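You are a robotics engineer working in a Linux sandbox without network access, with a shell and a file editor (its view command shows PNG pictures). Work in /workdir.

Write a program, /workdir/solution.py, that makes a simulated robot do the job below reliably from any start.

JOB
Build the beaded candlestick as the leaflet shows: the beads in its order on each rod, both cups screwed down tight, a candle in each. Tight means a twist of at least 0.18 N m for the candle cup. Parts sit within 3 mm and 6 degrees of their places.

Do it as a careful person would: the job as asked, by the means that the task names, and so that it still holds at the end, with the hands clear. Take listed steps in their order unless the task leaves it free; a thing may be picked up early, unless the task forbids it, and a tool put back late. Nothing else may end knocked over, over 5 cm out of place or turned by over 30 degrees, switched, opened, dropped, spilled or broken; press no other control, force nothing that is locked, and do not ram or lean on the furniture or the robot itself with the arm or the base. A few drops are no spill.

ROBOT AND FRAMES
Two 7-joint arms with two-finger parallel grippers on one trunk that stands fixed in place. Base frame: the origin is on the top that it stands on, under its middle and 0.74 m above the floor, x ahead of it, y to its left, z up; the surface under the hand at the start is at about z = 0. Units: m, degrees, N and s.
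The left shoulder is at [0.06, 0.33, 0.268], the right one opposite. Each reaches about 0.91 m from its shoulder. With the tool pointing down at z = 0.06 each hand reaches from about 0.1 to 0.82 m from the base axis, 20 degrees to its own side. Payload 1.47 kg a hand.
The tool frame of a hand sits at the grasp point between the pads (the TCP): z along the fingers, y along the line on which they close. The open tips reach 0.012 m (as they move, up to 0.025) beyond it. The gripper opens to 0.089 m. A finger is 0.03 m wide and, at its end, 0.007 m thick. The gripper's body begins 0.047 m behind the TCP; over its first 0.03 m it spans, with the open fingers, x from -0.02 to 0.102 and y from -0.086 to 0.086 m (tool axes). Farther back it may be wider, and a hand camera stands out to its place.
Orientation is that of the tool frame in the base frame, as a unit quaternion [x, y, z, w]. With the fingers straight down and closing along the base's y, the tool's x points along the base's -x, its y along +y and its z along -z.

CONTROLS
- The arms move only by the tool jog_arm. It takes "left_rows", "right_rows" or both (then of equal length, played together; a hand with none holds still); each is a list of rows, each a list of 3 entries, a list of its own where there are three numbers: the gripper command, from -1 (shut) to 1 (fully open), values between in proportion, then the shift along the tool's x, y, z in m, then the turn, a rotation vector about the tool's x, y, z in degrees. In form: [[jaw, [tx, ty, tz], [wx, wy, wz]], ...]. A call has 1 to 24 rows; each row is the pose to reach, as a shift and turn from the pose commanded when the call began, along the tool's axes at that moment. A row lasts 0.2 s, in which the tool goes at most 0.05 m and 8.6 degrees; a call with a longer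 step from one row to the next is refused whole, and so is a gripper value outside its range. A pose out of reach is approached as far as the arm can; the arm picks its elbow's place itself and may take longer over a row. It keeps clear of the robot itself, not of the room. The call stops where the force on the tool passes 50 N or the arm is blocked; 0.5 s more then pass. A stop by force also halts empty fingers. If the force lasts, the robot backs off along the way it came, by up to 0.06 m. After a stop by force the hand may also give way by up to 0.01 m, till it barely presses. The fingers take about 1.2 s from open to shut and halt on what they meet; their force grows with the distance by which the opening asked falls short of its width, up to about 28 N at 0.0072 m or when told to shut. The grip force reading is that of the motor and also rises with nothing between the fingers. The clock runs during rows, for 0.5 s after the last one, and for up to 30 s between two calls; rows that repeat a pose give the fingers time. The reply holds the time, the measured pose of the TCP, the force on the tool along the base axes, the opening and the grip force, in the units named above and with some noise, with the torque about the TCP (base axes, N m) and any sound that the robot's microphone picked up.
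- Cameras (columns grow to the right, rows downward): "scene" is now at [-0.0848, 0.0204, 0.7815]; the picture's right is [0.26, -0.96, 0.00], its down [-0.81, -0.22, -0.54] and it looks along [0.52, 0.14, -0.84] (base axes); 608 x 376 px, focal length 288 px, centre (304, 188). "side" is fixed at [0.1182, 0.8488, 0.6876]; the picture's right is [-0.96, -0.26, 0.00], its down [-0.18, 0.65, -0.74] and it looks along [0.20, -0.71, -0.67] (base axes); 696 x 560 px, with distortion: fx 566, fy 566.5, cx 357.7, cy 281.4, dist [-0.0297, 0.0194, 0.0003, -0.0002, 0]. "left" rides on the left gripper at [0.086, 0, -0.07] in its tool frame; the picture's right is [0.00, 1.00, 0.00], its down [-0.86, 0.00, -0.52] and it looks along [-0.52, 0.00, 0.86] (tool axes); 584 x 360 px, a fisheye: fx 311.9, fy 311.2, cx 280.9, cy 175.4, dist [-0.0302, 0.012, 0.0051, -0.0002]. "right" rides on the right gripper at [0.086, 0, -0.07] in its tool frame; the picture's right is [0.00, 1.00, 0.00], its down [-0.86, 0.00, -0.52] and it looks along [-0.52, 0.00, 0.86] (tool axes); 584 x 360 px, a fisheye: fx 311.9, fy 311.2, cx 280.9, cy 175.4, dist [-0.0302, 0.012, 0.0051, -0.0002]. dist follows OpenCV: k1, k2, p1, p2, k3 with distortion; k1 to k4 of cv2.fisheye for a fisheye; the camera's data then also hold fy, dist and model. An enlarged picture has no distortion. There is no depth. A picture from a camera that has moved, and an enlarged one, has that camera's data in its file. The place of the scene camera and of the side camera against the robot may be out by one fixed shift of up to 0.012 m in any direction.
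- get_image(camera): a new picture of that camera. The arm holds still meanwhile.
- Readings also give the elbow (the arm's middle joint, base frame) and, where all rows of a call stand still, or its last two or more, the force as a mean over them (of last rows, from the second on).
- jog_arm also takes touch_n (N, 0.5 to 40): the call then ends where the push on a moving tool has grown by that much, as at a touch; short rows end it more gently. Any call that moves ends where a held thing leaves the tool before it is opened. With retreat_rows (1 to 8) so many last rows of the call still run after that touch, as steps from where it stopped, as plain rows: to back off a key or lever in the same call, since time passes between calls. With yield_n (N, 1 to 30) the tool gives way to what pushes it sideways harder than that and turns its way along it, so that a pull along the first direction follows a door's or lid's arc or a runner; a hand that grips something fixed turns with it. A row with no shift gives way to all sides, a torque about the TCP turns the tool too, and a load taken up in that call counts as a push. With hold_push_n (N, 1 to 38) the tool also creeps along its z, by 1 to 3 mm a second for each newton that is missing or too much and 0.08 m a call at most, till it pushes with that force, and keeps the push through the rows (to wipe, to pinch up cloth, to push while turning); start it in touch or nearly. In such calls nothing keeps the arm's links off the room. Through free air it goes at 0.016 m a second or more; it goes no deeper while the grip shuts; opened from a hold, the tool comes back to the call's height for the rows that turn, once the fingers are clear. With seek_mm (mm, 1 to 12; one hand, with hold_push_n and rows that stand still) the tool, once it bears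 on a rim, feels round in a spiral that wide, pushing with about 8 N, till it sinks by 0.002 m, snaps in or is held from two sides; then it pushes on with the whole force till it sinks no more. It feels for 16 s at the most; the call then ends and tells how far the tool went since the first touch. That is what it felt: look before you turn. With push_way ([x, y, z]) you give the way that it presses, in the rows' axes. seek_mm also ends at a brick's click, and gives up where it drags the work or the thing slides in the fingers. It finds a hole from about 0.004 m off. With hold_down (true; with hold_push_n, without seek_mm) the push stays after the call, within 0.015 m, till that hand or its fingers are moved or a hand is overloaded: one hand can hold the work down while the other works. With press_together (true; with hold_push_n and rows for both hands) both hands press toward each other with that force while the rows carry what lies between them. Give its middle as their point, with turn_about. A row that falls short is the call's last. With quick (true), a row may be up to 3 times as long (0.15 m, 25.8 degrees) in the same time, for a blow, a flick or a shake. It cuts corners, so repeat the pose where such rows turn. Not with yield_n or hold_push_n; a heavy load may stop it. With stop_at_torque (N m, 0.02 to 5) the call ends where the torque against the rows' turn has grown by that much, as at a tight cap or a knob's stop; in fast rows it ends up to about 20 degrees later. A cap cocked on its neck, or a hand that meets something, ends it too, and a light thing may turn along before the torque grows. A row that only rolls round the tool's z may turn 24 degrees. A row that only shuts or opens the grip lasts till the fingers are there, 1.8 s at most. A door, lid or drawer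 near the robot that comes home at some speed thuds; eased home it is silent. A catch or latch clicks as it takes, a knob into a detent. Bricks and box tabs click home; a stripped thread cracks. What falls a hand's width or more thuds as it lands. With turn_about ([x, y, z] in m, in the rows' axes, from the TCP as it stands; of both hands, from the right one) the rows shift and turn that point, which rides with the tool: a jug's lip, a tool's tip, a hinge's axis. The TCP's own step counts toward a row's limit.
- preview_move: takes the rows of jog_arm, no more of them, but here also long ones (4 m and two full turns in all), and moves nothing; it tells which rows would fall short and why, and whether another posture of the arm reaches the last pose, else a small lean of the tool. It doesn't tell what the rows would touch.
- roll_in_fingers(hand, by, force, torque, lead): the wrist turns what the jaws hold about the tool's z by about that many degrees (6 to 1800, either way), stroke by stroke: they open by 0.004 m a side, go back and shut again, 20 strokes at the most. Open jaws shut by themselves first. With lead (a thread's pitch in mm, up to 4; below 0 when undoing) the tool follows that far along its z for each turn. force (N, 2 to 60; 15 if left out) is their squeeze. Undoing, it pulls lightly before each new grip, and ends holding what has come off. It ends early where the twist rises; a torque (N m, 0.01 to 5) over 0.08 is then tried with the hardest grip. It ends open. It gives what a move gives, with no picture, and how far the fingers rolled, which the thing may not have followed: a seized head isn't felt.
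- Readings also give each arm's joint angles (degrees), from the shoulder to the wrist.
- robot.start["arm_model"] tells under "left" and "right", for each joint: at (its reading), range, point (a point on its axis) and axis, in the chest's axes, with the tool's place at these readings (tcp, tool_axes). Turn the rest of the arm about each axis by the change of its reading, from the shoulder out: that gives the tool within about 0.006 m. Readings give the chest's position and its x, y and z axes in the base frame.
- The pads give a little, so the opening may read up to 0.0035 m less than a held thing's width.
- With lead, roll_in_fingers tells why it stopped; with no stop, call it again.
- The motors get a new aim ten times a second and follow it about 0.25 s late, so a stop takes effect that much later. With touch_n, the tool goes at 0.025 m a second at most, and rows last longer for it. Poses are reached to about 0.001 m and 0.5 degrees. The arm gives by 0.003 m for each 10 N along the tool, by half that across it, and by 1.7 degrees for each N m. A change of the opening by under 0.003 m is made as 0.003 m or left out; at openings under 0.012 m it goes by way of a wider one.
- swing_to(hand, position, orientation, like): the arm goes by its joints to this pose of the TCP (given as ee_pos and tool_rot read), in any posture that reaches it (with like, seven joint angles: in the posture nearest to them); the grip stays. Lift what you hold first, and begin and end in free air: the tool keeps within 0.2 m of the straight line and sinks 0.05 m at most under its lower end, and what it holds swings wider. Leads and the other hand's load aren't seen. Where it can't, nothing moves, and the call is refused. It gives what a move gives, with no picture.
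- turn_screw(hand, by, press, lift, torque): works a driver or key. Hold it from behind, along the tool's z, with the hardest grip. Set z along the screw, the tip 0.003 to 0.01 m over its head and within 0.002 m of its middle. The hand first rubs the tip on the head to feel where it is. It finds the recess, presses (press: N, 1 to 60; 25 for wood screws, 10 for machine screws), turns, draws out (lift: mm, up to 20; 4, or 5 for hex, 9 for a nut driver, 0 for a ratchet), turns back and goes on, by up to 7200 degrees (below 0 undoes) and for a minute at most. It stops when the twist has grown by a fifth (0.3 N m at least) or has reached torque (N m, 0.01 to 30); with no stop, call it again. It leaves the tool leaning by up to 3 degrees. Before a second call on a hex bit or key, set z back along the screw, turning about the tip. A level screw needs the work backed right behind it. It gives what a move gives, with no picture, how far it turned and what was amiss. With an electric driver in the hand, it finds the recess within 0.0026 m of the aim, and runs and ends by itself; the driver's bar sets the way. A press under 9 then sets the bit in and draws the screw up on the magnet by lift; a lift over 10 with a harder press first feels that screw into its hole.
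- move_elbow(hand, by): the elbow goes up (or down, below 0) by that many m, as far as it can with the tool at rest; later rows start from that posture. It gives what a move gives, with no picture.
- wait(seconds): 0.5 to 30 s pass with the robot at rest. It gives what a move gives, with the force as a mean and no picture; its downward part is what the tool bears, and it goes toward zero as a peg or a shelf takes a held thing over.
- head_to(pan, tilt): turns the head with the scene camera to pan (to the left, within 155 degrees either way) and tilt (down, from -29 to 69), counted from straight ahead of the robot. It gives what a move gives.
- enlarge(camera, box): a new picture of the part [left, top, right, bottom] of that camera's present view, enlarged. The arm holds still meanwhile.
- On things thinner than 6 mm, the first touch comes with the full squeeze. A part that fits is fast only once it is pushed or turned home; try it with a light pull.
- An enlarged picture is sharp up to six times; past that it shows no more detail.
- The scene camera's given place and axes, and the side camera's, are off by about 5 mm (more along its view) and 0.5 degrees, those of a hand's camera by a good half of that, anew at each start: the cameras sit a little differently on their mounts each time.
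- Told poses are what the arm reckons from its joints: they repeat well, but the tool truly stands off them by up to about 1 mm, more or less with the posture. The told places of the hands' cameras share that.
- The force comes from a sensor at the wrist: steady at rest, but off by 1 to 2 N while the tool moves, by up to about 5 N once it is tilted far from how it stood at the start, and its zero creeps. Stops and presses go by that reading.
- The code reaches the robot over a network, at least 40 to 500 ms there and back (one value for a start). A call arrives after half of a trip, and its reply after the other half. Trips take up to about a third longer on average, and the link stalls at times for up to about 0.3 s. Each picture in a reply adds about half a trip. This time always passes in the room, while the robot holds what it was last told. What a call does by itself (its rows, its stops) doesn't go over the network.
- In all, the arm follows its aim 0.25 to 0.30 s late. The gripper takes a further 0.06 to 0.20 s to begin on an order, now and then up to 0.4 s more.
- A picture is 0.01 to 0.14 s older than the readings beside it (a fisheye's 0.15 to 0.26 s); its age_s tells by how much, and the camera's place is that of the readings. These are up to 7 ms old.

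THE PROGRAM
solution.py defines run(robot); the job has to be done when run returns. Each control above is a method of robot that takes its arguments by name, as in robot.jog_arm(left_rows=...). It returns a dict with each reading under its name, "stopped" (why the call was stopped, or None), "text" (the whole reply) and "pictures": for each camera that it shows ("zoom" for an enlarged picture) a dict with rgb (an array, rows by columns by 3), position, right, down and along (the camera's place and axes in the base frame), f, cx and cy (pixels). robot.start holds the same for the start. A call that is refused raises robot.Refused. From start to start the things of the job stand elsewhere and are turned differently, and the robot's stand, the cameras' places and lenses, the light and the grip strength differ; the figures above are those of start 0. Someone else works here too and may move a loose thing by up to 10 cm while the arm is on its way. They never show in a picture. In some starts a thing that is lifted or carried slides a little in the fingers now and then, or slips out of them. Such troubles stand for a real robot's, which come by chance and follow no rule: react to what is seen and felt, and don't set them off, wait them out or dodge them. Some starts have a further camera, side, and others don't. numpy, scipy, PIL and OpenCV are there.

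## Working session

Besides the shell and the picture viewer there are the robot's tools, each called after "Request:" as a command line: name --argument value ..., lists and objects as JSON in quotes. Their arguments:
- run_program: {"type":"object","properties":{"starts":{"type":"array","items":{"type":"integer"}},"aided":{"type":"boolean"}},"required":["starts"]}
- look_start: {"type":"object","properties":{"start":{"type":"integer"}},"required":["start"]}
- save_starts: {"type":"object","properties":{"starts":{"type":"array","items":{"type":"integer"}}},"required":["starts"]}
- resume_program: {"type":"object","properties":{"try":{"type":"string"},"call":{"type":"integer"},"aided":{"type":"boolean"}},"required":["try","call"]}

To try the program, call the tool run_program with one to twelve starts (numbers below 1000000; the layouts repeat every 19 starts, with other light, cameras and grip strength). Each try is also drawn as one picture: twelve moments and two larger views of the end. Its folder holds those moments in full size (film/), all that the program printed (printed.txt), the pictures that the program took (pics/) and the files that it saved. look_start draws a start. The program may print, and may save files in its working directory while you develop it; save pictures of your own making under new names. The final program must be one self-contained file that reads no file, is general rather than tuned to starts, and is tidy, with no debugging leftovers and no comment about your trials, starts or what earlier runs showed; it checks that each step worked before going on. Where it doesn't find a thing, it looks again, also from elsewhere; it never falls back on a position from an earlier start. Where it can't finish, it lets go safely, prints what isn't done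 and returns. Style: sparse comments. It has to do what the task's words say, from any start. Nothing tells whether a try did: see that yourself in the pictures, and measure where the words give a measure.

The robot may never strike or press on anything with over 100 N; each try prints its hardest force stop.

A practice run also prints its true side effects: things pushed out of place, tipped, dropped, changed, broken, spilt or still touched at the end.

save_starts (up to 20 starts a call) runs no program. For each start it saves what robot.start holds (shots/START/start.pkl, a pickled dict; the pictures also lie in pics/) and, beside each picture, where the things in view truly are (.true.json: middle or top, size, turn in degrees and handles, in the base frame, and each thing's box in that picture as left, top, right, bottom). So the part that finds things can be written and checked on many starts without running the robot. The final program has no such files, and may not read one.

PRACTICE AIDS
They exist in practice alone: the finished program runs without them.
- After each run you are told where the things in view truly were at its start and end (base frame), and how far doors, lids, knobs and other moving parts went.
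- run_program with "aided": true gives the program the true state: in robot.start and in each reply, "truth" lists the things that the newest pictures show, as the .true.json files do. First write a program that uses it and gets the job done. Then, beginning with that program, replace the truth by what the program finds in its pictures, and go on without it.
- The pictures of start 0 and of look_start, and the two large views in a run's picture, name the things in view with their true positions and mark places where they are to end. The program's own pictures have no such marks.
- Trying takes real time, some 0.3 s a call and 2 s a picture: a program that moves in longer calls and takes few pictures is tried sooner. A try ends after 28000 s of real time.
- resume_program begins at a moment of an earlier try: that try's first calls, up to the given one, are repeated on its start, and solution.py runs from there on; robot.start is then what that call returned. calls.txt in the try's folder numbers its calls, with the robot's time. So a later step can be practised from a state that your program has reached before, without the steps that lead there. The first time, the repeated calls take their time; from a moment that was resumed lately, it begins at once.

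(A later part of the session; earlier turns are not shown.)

Request:
run_program --starts '[5,10,14,15,16,18,4,17]' --aided true

```text
start 5: the program ran to its end; ended at 2166 s after 1007 calls; force stops 0; side effects: none; picture: runs/026_start5/film.png
truly, at the start (base frame, m): candlestick base middle [0.245, 0.08, 0.086], turned 161.0 degrees; spacer bead middle [0.141, 0.278, 0.01], turned 73.0 degrees; round bead middle [0.161, -0.087, 0.021], turned -46.0 degrees; disc bead middle [0.243, 0.354, 0.015], turned -64.0 degrees; barrel bead middle [0.145, -0.136, 0.023], turned -38.0 degrees; disc bead middle [0.298, 0.517, 0.011], turned 93.0 degrees; round bead middle [0.254, -0.268, 0.021], turned -67.0 degrees; small bead middle [0.293, 0.389, 0.019], turned 106.0 degrees; spacer bead middle [0.332, 0.001, 0.006], turned -70.0 degrees; drip dish middle [0.187, 0.468, 0.014], turned -90.0 degrees; beeswax candle middle [0.192, 0.302, 0.047], turned -26.0 degrees; spacer bead middle [0.139, 0.403, 0.01], turned -76.0 degrees; barrel bead middle [0.147, -0.026, 0.023], turned 93.0 degrees; disc bead middle [0.322, 0.346, 0.015], turned -28.0 degrees; small bead middle [0.164, 0.221, 0.01], turned 8.0 degrees; round bead middle [0.232, 0.229, 0.012], turned 167.0 degrees
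truly, at the end (base frame, m): candlestick base middle [0.244, 0.08, 0.086], turned 162.0 degrees; spacer bead middle [0.141, 0.278, 0.01], turned 73.0 degrees; round bead middle [0.291, 0.064, 0.041], turned -108.0 degrees; disc bead middle [0.29, 0.064, 0.099], turned -96.0 degrees; barrel bead middle [0.291, 0.064, 0.079], turned -9.0 degrees; disc bead middle [0.197, 0.096, 0.063], turned 0.0 degrees; round bead middle [0.291, 0.065, 0.117], turned -89.0 degrees; small bead middle [0.196, 0.096, 0.078], turned 73.0 degrees; spacer bead middle [0.196, 0.096, 0.023], turned -60.0 degrees; drip dish middle [0.196, 0.096, 0.129], turned 142.0 degrees; beeswax candle middle [0.3, 0.181, 0.038], turned 33.0 degrees; spacer bead middle [0.196, 0.096, 0.118], turned 7.0 degrees; barrel bead middle [0.196, 0.096, 0.043], turned 40.0 degrees; disc bead middle [0.291, 0.065, 0.059], turned -52.0 degrees; small bead middle [0.291, 0.064, 0.138], turned -53.0 degrees; round bead middle [0.196, 0.096, 0.1], turned 138.0 degrees
Stopped: the fingers didn't get round the spacer bead
tall rod: not done: spacer bead, dish, cup, candle
short rod: not done: cup, candle
calls 1007 t 2165.6 real 1233

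start 10: the program ran to its end; ended at 1711 s after 733 calls; force stops 0; side effects: none; picture: runs/026_start10/film.png
truly, at the start (base frame, m): candlestick base middle [0.231, 0.085, 0.086], turned -154.0 degrees; spacer bead middle [0.249, 0.378, 0.015], turned 108.0 degrees; round bead middle [0.16, -0.058, 0.021], turned 25.0 degrees; disc bead middle [0.309, 0.418, 0.015], turned -18.0 degrees; barrel bead middle [0.206, -0.102, 0.023], turned -13.0 degrees; disc bead middle [0.331, 0.329, 0.015], turned -177.0 degrees; round bead middle [0.332, -0.141, 0.021], turned 18.0 degrees; small bead middle [0.314, 0.258, 0.019], turned -6.0 degrees; spacer bead middle [0.304, -0.093, 0.015], turned -41.0 degrees; drip dish middle [0.187, 0.468, 0.014], turned -90.0 degrees; beeswax candle middle [0.204, 0.344, 0.047], turned -75.0 degrees; spacer bead middle [0.293, 0.375, 0.015], turned -122.0 degrees; barrel bead middle [0.245, -0.107, 0.023], turned -90.0 degrees; disc bead middle [0.143, 0.379, 0.011], turned -60.0 degrees; small bead middle [0.172, 0.295, 0.019], turned -67.0 degrees; round bead middle [0.22, 0.163, 0.012], turned 92.0 degrees
truly, at the end (base frame, m): candlestick base middle [0.229, 0.085, 0.086], turned -154.0 degrees; spacer bead middle [0.249, 0.378, 0.015], turned 108.0 degrees; round bead middle [0.16, -0.058, 0.021], turned 25.0 degrees; disc bead middle [0.273, 0.107, 0.059], turned -113.0 degrees; barrel bead middle [0.273, 0.107, 0.079], turned -9.0 degrees; disc bead middle [0.184, 0.062, 0.063], turned 118.0 degrees; round bead middle [0.332, -0.141, 0.021], turned 18.0 degrees; small bead middle [0.184, 0.063, 0.078], turned -46.0 degrees; spacer bead middle [0.273, 0.107, 0.023], turned -17.0 degrees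; drip dish middle [0.187, 0.468, 0.014], turned -90.0 degrees; beeswax candle middle [0.18, 0.18, 0.038], turned -79.0 degrees; spacer bead middle [0.184, 0.063, 0.023], turned -167.0 degrees; barrel bead middle [0.184, 0.063, 0.043], turned -98.0 degrees; disc bead middle [0.143, 0.379, 0.011], turned -61.0 degrees; small bead middle [0.172, 0.295, 0.019], turned -67.0 degrees; round bead middle [0.273, 0.107, 0.041], turned 100.0 degrees
Stopped: the fingers didn't get round the disc bead
tall rod: not done: disc bead, round bead, small bead, spacer bead, dish, cup, candle
short rod: not done: round bead, spacer bead, dish, cup, candle
calls 733 t 1710.4 real 1042

start 14: the program ran to its end; ended at 1952 s after 849 calls; force stops 0; side effects: none; picture: runs/026_start14/film.png
truly, at the start (base frame, m): candlestick base middle [0.216, 0.155, 0.086], turned 121.0 degrees; spacer bead middle [0.264, 0.383, 0.015], turned 76.0 degrees; round bead middle [0.285, -0.027, 0.021], turned -45.0 degrees; disc bead middle [0.347, 0.468, 0.015], turned 125.0 degrees; barrel bead middle [0.206, -0.051, 0.023], turned 43.0 degrees; disc bead middle [0.31, 0.401, 0.015], turned -176.0 degrees; round bead middle [0.337, -0.258, 0.013], turned 4.0 degrees; small bead middle [0.348, 0.307, 0.019], turned 101.0 degrees; spacer bead middle [0.367, -0.054, 0.015], turned -37.0 degrees; drip dish middle [0.2, 0.568, 0.011], turned -164.0 degrees; beeswax candle middle [0.357, 0.55, 0.047], turned 176.0 degrees; spacer bead middle [0.42, 0.545, 0.006], turned -27.0 degrees; barrel bead middle [0.275, -0.098, 0.023], turned 7.0 degrees; disc bead middle [0.364, 0.364, 0.015], turned -146.0 degrees; small bead middle [0.15, 0.308, 0.011], turned 108.0 degrees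; round bead middle [0.26, 0.284, 0.012], turned -48.0 degrees
truly, at the end (base frame, m): candlestick base middle [0.215, 0.155, 0.086], turned 121.0 degrees; spacer bead middle [0.264, 0.383, 0.015], turned 76.0 degrees; round bead middle [0.189, 0.198, 0.1], turned -79.0 degrees; disc bead middle [0.241, 0.112, 0.059], turned 55.0 degrees; barrel bead middle [0.189, 0.199, 0.043], turned 64.0 degrees; disc bead middle [0.19, 0.198, 0.063], turned -163.0 degrees; round bead middle [0.242, 0.113, 0.041], turned -48.0 degrees; small bead middle [0.19, 0.198, 0.078], turned -30.0 degrees; spacer bead middle [0.189, 0.198, 0.023], turned 138.0 degrees; drip dish middle [0.2, 0.568, 0.011], turned -163.0 degrees; beeswax candle middle [0.357, 0.55, 0.047], turned 176.0 degrees; spacer bead middle [0.241, 0.113, 0.023], turned -110.0 degrees; barrel bead middle [0.241, 0.113, 0.079], turned 7.0 degrees; disc bead middle [0.241, 0.112, 0.099], turned 145.0 degrees; small bead middle [0.15, 0.308, 0.011], turned 108.0 degrees; round bead middle [0.241, 0.113, 0.117], turned -102.0 degrees
Stopped: the fingers didn't get round the small bead
tall rod: not done: small bead, spacer bead, dish, cup, candle
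short rod: not done: dish, cup, candle
calls 849 t 1952.0 real 1119

start 15: the program ran to its end; ended at 2527 s after 1038 calls; force stops 0; side effects: none; picture: runs/026_start15/film.png
truly, at the start (base frame, m): candlestick base middle [0.291, 0.17, 0.086], turned -9.0 degrees; spacer bead middle [0.36, 0.604, 0.006], turned 76.0 degrees; round bead middle [0.262, 0.01, 0.021], turned -132.0 degrees; disc bead middle [0.355, 0.444, 0.015], turned -90.0 degrees; barrel bead middle [0.268, -0.035, 0.023], turned 165.0 degrees; disc bead middle [0.234, 0.406, 0.015], turned 18.0 degrees; round bead middle [0.109, 0.001, 0.012], turned -64.0 degrees; small bead middle [0.282, 0.386, 0.019], turned -166.0 degrees; spacer bead middle [0.365, 0.017, 0.015], turned -57.0 degrees; drip dish middle [0.216, 0.54, 0.014], turned -65.0 degrees; beeswax candle middle [0.146, 0.386, 0.01], turned 90.0 degrees; spacer bead middle [0.389, 0.305, 0.015], turned 95.0 degrees; barrel bead middle [0.288, -0.093, 0.023], turned -52.0 degrees; disc bead middle [0.374, 0.379, 0.015], turned 4.0 degrees; small bead middle [0.21, 0.262, 0.01], turned -134.0 degrees; round bead middle [0.324, 0.34, 0.021], turned -117.0 degrees
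truly, at the end (base frame, m): candlestick base middle [0.237, 0.188, 0.086], turned -11.0 degrees; spacer bead middle [0.286, 0.179, 0.023], turned -26.0 degrees; round bead middle [0.286, 0.178, 0.1], turned -140.0 degrees; disc bead middle [0.189, 0.197, 0.059], turned -171.0 degrees; barrel bead middle [0.189, 0.197, 0.079], turned 45.0 degrees; disc bead middle [0.189, 0.197, 0.099], turned -147.0 degrees; round bead middle [0.189, 0.197, 0.041], turned 46.0 degrees; small bead middle [0.286, 0.178, 0.078], turned 134.0 degrees; spacer bead middle [0.188, 0.197, 0.154], turned -47.0 degrees; drip dish middle [0.188, 0.198, 0.165], turned -146.0 degrees; beeswax candle middle [0.187, 0.197, 0.216], turned 87.0 degrees; spacer bead middle [0.189, 0.197, 0.023], turned -33.0 degrees; barrel bead middle [0.286, 0.178, 0.043], turned -102.0 degrees; disc bead middle [0.287, 0.178, 0.063], turned -33.0 degrees; small bead middle [0.188, 0.197, 0.138], turned -119.0 degrees; round bead middle [0.189, 0.197, 0.117], turned 100.0 degrees
tall rod: done
short rod: done
calls 1038 t 2526.7 real 2263

start 16: the program ran to its end; ended at 1923 s after 722 calls; force stops 0; side effects: none; picture: runs/026_start16/film.png
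truly, at the start (base frame, m): candlestick base middle [0.182, 0.145, 0.086], turned 2.0 degrees; spacer bead middle [0.222, 0.514, 0.015], turned -6.0 degrees; round bead middle [0.164, -0.031, 0.021], turned 139.0 degrees; disc bead middle [0.292, 0.566, 0.011], turned -179.0 degrees; barrel bead middle [0.192, -0.09, 0.023], turned -134.0 degrees; disc bead middle [0.198, 0.404, 0.015], turned 46.0 degrees; round bead middle [0.388, -0.139, 0.012], turned 20.0 degrees; small bead middle [0.285, 0.357, 0.019], turned 165.0 degrees; spacer bead middle [0.305, 0.0, 0.015], turned -90.0 degrees; drip dish middle [0.158, 0.525, 0.014], turned -144.0 degrees; beeswax candle middle [0.245, 0.611, 0.011], turned -180.0 degrees; spacer bead middle [0.175, 0.353, 0.015], turned 140.0 degrees; barrel bead middle [0.153, 0.014, 0.023], turned 85.0 degrees; disc bead middle [0.319, 0.476, 0.015], turned 115.0 degrees; small bead middle [0.206, 0.309, 0.019], turned 179.0 degrees; round bead middle [0.245, 0.33, 0.021], turned -90.0 degrees
truly, at the end (base frame, m): candlestick base middle [0.186, 0.146, 0.086], turned -1.0 degrees; spacer bead middle [0.135, 0.148, 0.023], turned -111.0 degrees; round bead middle [0.135, 0.147, 0.117], turned 129.0 degrees; disc bead middle [0.136, 0.147, 0.059], turned 150.0 degrees; barrel bead middle [0.235, 0.144, 0.043], turned 159.0 degrees; disc bead middle [0.135, 0.147, 0.099], turned 14.0 degrees; round bead middle [0.235, 0.145, 0.1], turned 0.0 degrees; small bead middle [0.236, 0.145, 0.078], turned 111.0 degrees; spacer bead middle [0.235, 0.145, 0.118], turned -92.0 degrees; drip dish middle [0.235, 0.144, 0.129], turned 87.0 degrees; beeswax candle middle [0.136, 0.147, 0.216], turned -161.0 degrees; spacer bead middle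 [0.136, 0.147, 0.154], turned 52.0 degrees; barrel bead middle [0.136, 0.147, 0.079], turned 66.0 degrees; disc bead middle [0.235, 0.145, 0.063], turned 13.0 degrees; small bead middle [0.135, 0.147, 0.138], turned 179.0 degrees; round bead middle [0.135, 0.147, 0.041], turned -151.0 degrees
tall rod: done
short rod: done
calls 722 t 1922.6 real 1727

start 18: the program ran to its end; ended at 2618 s after 837 calls; force stops 0; side effects: none; picture: runs/026_start18/film.png
truly, at the start (base frame, m): candlestick base middle [0.229, 0.152, 0.086], turned 153.0 degrees; spacer bead middle [0.417, 0.507, 0.006], turned 131.0 degrees; round bead middle [0.202, -0.042, 0.021], turned -69.0 degrees; disc bead middle [0.355, 0.394, 0.015], turned -90.0 degrees; barrel bead middle [0.233, -0.125, 0.023], turned 60.0 degrees; disc bead middle [0.388, 0.355, 0.015], turned -177.0 degrees; round bead middle [0.362, -0.132, 0.021], turned -9.0 degrees; small bead middle [0.402, 0.418, 0.01], turned -43.0 degrees; spacer bead middle [0.383, -0.279, 0.015], turned 176.0 degrees; drip dish middle [0.197, 0.467, 0.013], turned 81.0 degrees; beeswax candle middle [0.304, 0.556, 0.01], turned 0.0 degrees; spacer bead middle [0.215, 0.331, 0.015], turned -108.0 degrees; barrel bead middle [0.333, -0.061, 0.023], turned 32.0 degrees; disc bead middle [0.385, 0.289, 0.015], turned 7.0 degrees; small bead middle [0.251, 0.269, 0.019], turned -54.0 degrees; round bead middle [0.295, 0.28, 0.021], turned -90.0 degrees
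truly, at the end (base frame, m): candlestick base middle [0.232, 0.157, 0.086], turned 153.0 degrees; spacer bead middle [0.188, 0.181, 0.023], turned 61.0 degrees; round bead middle [0.188, 0.18, 0.1], turned 147.0 degrees; disc bead middle [0.188, 0.18, 0.063], turned -135.0 degrees; barrel bead middle [0.276, 0.135, 0.079], turned 1.0 degrees; disc bead middle [0.276, 0.134, 0.059], turned 154.0 degrees; round bead middle [0.276, 0.135, 0.117], turned -96.0 degrees; small bead middle [0.276, 0.135, 0.138], turned -96.0 degrees; spacer bead middle [0.276, 0.134, 0.023], turned -153.0 degrees; drip dish middle [0.188, 0.18, 0.129], turned -22.0 degrees; beeswax candle middle [0.276, 0.134, 0.216], turned 134.0 degrees; spacer bead middle [0.276, 0.135, 0.154], turned -117.0 degrees; barrel bead middle [0.188, 0.18, 0.043], turned 56.0 degrees; disc bead middle [0.276, 0.135, 0.099], turned -11.0 degrees; small bead middle [0.188, 0.18, 0.078], turned -78.0 degrees; round bead middle [0.277, 0.134, 0.041], turned -72.0 degrees
tall rod: done
short rod: done
calls 837 t 2617.5 real 2019

start 4: the program ran to its end; ended at 2342 s after 790 calls; force stops 0; side effects: none; picture: runs/026_start4/film.png
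truly, at the start (base frame, m): candlestick base middle [0.217, 0.111, 0.086], turned 62.0 degrees; spacer bead middle [0.288, 0.352, 0.015], turned 168.0 degrees; round bead middle [0.25, -0.106, 0.021], turned -68.0 degrees; disc bead middle [0.191, 0.253, 0.01], turned 124.0 degrees; barrel bead middle [0.232, -0.159, 0.023], turned -94.0 degrees; disc bead middle [0.194, 0.327, 0.012], turned -115.0 degrees; round bead middle [0.363, -0.143, 0.021], turned 8.0 degrees; small bead middle [0.322, 0.472, 0.019], turned -40.0 degrees; spacer bead middle [0.368, -0.197, 0.015], turned -66.0 degrees; drip dish middle [0.208, 0.475, 0.014], turned 147.0 degrees; beeswax candle middle [0.162, 0.443, 0.01], turned -94.0 degrees; spacer bead middle [0.358, 0.264, 0.015], turned -111.0 degrees; barrel bead middle [0.254, -0.059, 0.023], turned 178.0 degrees; disc bead middle [0.341, 0.332, 0.015], turned -82.0 degrees; small bead middle [0.235, 0.28, 0.019], turned -90.0 degrees; round bead middle [0.29, 0.191, 0.013], turned 177.0 degrees
truly, at the end (base frame, m): candlestick base middle [0.216, 0.11, 0.086], turned 61.0 degrees; spacer bead middle [0.191, 0.066, 0.023], turned 83.0 degrees; round bead middle [0.239, 0.154, 0.1], turned 143.0 degrees; disc bead middle [0.191, 0.066, 0.059], turned 133.0 degrees; barrel bead middle [0.192, 0.066, 0.079], turned -179.0 degrees; disc bead middle [0.192, 0.066, 0.099], turned -109.0 degrees; round bead middle [0.191, 0.066, 0.041], turned 69.0 degrees; small bead middle [0.24, 0.153, 0.078], turned -113.0 degrees; spacer bead middle [0.24, 0.153, 0.023], turned -51.0 degrees; drip dish middle [0.192, 0.066, 0.165], turned 63.0 degrees; beeswax candle middle [0.191, 0.066, 0.216], turned 81.0 degrees; spacer bead middle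 [0.239, 0.154, 0.118], turned -101.0 degrees; barrel bead middle [0.24, 0.153, 0.043], turned -147.0 degrees; disc bead middle [0.24, 0.154, 0.063], turned -117.0 degrees; small bead middle [0.192, 0.066, 0.138], turned -109.0 degrees; round bead middle [0.192, 0.067, 0.117], turned -155.0 degrees
tall rod: done
short rod: done
calls 790 t 2341.9 real 1845

start 17: the program ran to its end; ended at 2618 s after 951 calls; force stops 0; side effects: none; picture: runs/026_start17/film.png
truly, at the start (base frame, m): candlestick base middle [0.354, 0.16, 0.086], turned 127.0 degrees; spacer bead middle [0.256, 0.44, 0.015], turned -55.0 degrees; round bead middle [0.259, -0.068, 0.021], turned -47.0 degrees; disc bead middle [0.408, 0.303, 0.015], turned -77.0 degrees; barrel bead middle [0.285, -0.114, 0.023], turned -90.0 degrees; disc bead middle [0.447, 0.54, 0.011], turned -155.0 degrees; round bead middle [0.371, -0.188, 0.021], turned 64.0 degrees; small bead middle [0.333, 0.358, 0.019], turned 97.0 degrees; spacer bead middle [0.436, -0.029, 0.015], turned 25.0 degrees; drip dish middle [0.287, 0.518, 0.014], turned -90.0 degrees; beeswax candle middle [0.418, 0.411, 0.047], turned 68.0 degrees; spacer bead middle [0.408, 0.373, 0.015], turned 172.0 degrees; barrel bead middle [0.322, -0.105, 0.023], turned 95.0 degrees; disc bead middle [0.35, 0.424, 0.015], turned 45.0 degrees; small bead middle [0.267, 0.305, 0.019], turned -17.0 degrees; round bead middle [0.353, 0.246, 0.014], turned 44.0 degrees
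truly, at the end (base frame, m): candlestick base middle [0.359, 0.164, 0.086], turned 127.0 degrees; spacer bead middle [0.328, 0.204, 0.118], turned -124.0 degrees; round bead middle [0.389, 0.124, 0.041], turned -146.0 degrees; disc bead middle [0.329, 0.204, 0.063], turned -88.0 degrees; barrel bead middle [0.329, 0.204, 0.043], turned -86.0 degrees; disc bead middle [0.389, 0.124, 0.099], turned 65.0 degrees; round bead middle [0.329, 0.204, 0.1], turned 66.0 degrees; small bead middle [0.328, 0.204, 0.078], turned 86.0 degrees; spacer bead middle [0.389, 0.124, 0.023], turned 31.0 degrees; drip dish middle [0.389, 0.124, 0.165], turned -148.0 degrees; beeswax candle middle [0.389, 0.124, 0.216], turned 89.0 degrees; spacer bead middle [0.329, 0.204, 0.023], turned 153.0 degrees; barrel bead middle [0.389, 0.124, 0.079], turned 98.0 degrees; disc bead middle [0.389, 0.124, 0.059], turned 18.0 degrees; small bead middle [0.389, 0.124, 0.138], turned -17.0 degrees; round bead middle [0.389, 0.124, 0.117], turned -74.0 degrees
tall rod: done
short rod: done
calls 951 t 2617.8 real 2105
```

```bash
cd /workdir && wc -l src/*.py && ls runs | tail -30
```

```text
    11 src/00_head.py
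    84 src/10_kin.py
   294 src/20_space.py
   242 src/30_view.py
   126 src/40_shapes.py
   341 src/45_find.py
   134 src/50_rig.py
   119 src/55_world.py
   263 src/60_plan.py
   658 src/70_job.py
  2272 total
023_start10
023_start11
023_start12
023_start13
023_start14
023_start15
023_start16
023_start4
023_start5
023_start6
023_start7
023_start9
024_start0
025_start10
025_start11
025_start12
025_start13
025_start14
025_start15
025_start16
025_start17
025_start18
026_start10
026_start14
026_start15
026_start16
026_start17
026_start18
026_start4
026_start5
```

```bash
cd /workdir && cat dev/lg.sh && dev/lg.sh 026_start14 0 9999 'TROUBLE|stopped|down|grasp' | tail -60
```

```text
#!/usr/bin/env python3
import sys,re
run=sys.argv[1]; a=int(sys.argv[2]) if len(sys.argv)>2 else 0; b=int(sys.argv[3]) if len(sys.argv)>3 else 99999; pat=sys.argv[4] if len(sys.argv)>4 else ''
def short(m):
    x=float(m.group(0)); return ('%.1f'%x if abs(x)>=1.5 else '%.3f'%x).rstrip('0').rstrip('.').replace('0.','.',1) if abs(x)<1 else '%.1f'%x
for l in open(f'/workdir/runs/{run}/log.txt'):
    m=re.match(r'\[(\d+) ',l)
    if m and not a<=int(m.group(1))<=b or not re.search(pat,l): continue
    l=re.sub(r'-?\d+\.\d{3,}',short,l.rstrip()).replace(' bead',''); l=re.sub(' +',' ',l).replace('[ ','[').replace(' ]',']')
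    print(re.sub(r'^\[(\d+) \d+s\]',r'\1',l)[:220])
245 down [-.471 -.436 -.362] [-0.2 0. 0.2] hold [-.004 0. .019] [0. 0. -1.]
315 TROUBLE the disc didn't stay on
315 grasp disc right at [.258 .242 .006] [0. 0. 1.] cost 1.91 z [0. 0. -1.] True
324 down [-.143 .041 .138] [0.1 -0.1 0.1] hold [-.004 0. .019] [0. 0. -1.]
340 grasp barrel right at [.275 -.099 .023] [0. 0. 1.] cost 0.50 z [-0.5 0. -.866] True
349 down [.055 .104 .423] [0.6 -0.4 0.1] hold [-.004 0. .016] [0.5 0. -.866]
364 grasp small left at [.348 .31 .018] [0. 0. 1.] cost 1.06 z [0. 0. -1.] True
375 down [.297 -.211 .592] [0.2 -0.1 0.4] hold [-.004 0. .016] [0. 0. -1.]
383 TROUBLE the small can't be lowered as it is held
389 TROUBLE the small doesn't show well in the fingers
403 grasp disc left at [.364 .367 .015] [0. 0. 1.] cost 1.99 z [0. 0. -1.] True
411 down [-.742 -.551 .438] [0. -0.1 0.5] hold [0. 0. .019] [0. 0. -1.]
426 grasp round left at [.284 -.028 .021] [0. 0. 1.] cost 0.72 z [-.433 -0.75 -0.5] True
435 down [-.257 .22 -.576] [-0.3 -0.3 1.4] hold [-.008 0. .016] [.866 0. -0.5]
451 grasp round left at [.259 .289 .012] [0. 0. 1.] cost 0.74 z [-0. -0.5 -.866] True
459 down [-.068 -.318 -.065] [0. -0.6 0.5] hold [-.008 0. .016] [0.5 0. -.866]
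474 grasp spacer left at [.224 -.099 .015] [0. 0. 1.] cost 1.94 z [0. 0. -1.] True
483 down [-.368 -.165 .13] [0. 0. 0.8] hold [.008 0. .02] [0. 0. -1.]
498 grasp small left at [.15 .31 .011] [.912 .387 -.135] cost 2.05 z [-.76 .094 -.643] False
506 down [12.5 -1.5 26.1] [-0.8 0.9 1.6] hold [-.008 0. .018] [-.658 .495 -.567]
506 TROUBLE the fingers didn't get round the small
508 grasp small left at [.15 .31 .011] [.908 .395 -.139] cost 3.04 z [-.598 .235 -.766] False
518 down [13.1 -4.0 28.1] [-0.5 0.5 0.5] hold [.008 0. .019] [-0.5 0. -.866]
518 TROUBLE the fingers didn't get round the small
519 grasp small right at [.15 .31 .009] [0. 0. 1.] cost 3.93 z [-.837 .224 -0.5] True
528 TROUBLE the small lies otherwise than it seemed
570 grasp small left at [.15 .31 .011] [.904 .403 -.145] cost 5.64 z [-.6 .23 -.766] False
578 TROUBLE the swing went astray: None
578 grasp small left at [.15 .31 .011] [.904 .403 -.145] cost 6.65 z [-.762 .08 -.643] False
586 down [11.5 .468 24.2] [-0.5 1.6 2.1] hold [-.008 0. .018] [-.591 .257 -.765]
586 TROUBLE the fingers didn't get round the small
587 grasp small left at [.15 .31 .011] [.957 .261 -.13] cost 7.58 z [-.622 .164 -.766] False
596 down [13.7 -5.9 30.4] [0.1 1.4 1.4] hold [.008 0. .018] [.629 -.7 -.339]
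596 TROUBLE the fingers didn't get round the small
636 grasp small left at [.15 .31 .011] [.915 .376 -.148] cost 8.95 z [-.759 .102 -.643] False
645 down [12.7 -1.8 26.6] [-0.5 1. 1.2] hold [-.008 0. .018] [-0.66 .495 -.565]
645 TROUBLE the fingers didn't get round the small
647 grasp small left at [.15 .31 .011] [.91 .39 -.142] cost 9.94 z [-.597 .238 -.766] False
657 down [12.3 -5.3 29.2] [-0.3 1.3 0.8] hold [.008 0. .018] [-.403 .074 -.912]
657 TROUBLE the fingers didn't get round the small
658 grasp small right at [.15 .31 .011] [.227 -.175 .958] cost 10.93 z [-.883 .197 -.425] True
668 TROUBLE the small lies otherwise than it seemed
711 grasp small left at [.15 .31 .011] [.902 .407 -.145] cost 12.54 z [-.601 .227 -.766] False
720 down [13.2 -5.2 29.2] [-0.2 1.1 0.9] hold [.008 0. .018] [.631 -.699 -.336]
720 TROUBLE the fingers didn't get round the small
721 grasp small left at [.15 .31 .011] [.902 .406 -.148] cost 13.25 z [-.762 .077 -.643] False
729 down [11.5 -1.6 24.4] [0.2 1.5 1.4] hold [-.008 0. .018] [-.583 .5 -.641]
729 TROUBLE the fingers didn't get round the small
731 grasp small left at [.15 .31 .011] [.922 .386 -.034] cost 14.58 z [-.496 .063 -.866] False
739 down [15.5 -3.4 31.1] [0.4 1.1 1.] hold [.008 0. .018] [.777 -.499 -.382]
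739 TROUBLE the fingers didn't get round the small
778 grasp small left at [0.15 .311 .011] [.919 .365 -.147] cost 15.85 z [-.758 .111 -.643] False
787 down [12.3 -1.2 26.5] [0.2 1. 1.8] hold [-.008 0. .018] [-.661 .495 -.564]
787 TROUBLE the fingers didn't get round the small
789 grasp small left at [0.15 .311 .011] [.906 .399 -.144] cost 16.92 z [-.497 .054 -.866] False
798 down [15.2 -3.1 31.1] [0.7 1.1 1.1] hold [.008 0. .018] [.777 -.499 -.383]
798 TROUBLE the fingers didn't get round the small
800 grasp small left at [0.15 .311 .011] [.948 .315 -.057] cost 17.63 z [-.865 -.051 -0.5] False
809 down [12.5 -1.6 26.7] [0.2 1. 1.7] hold [-.008 0. .018] [-.664 .494 -.561]
809 TROUBLE the fingers didn't get round the small
```

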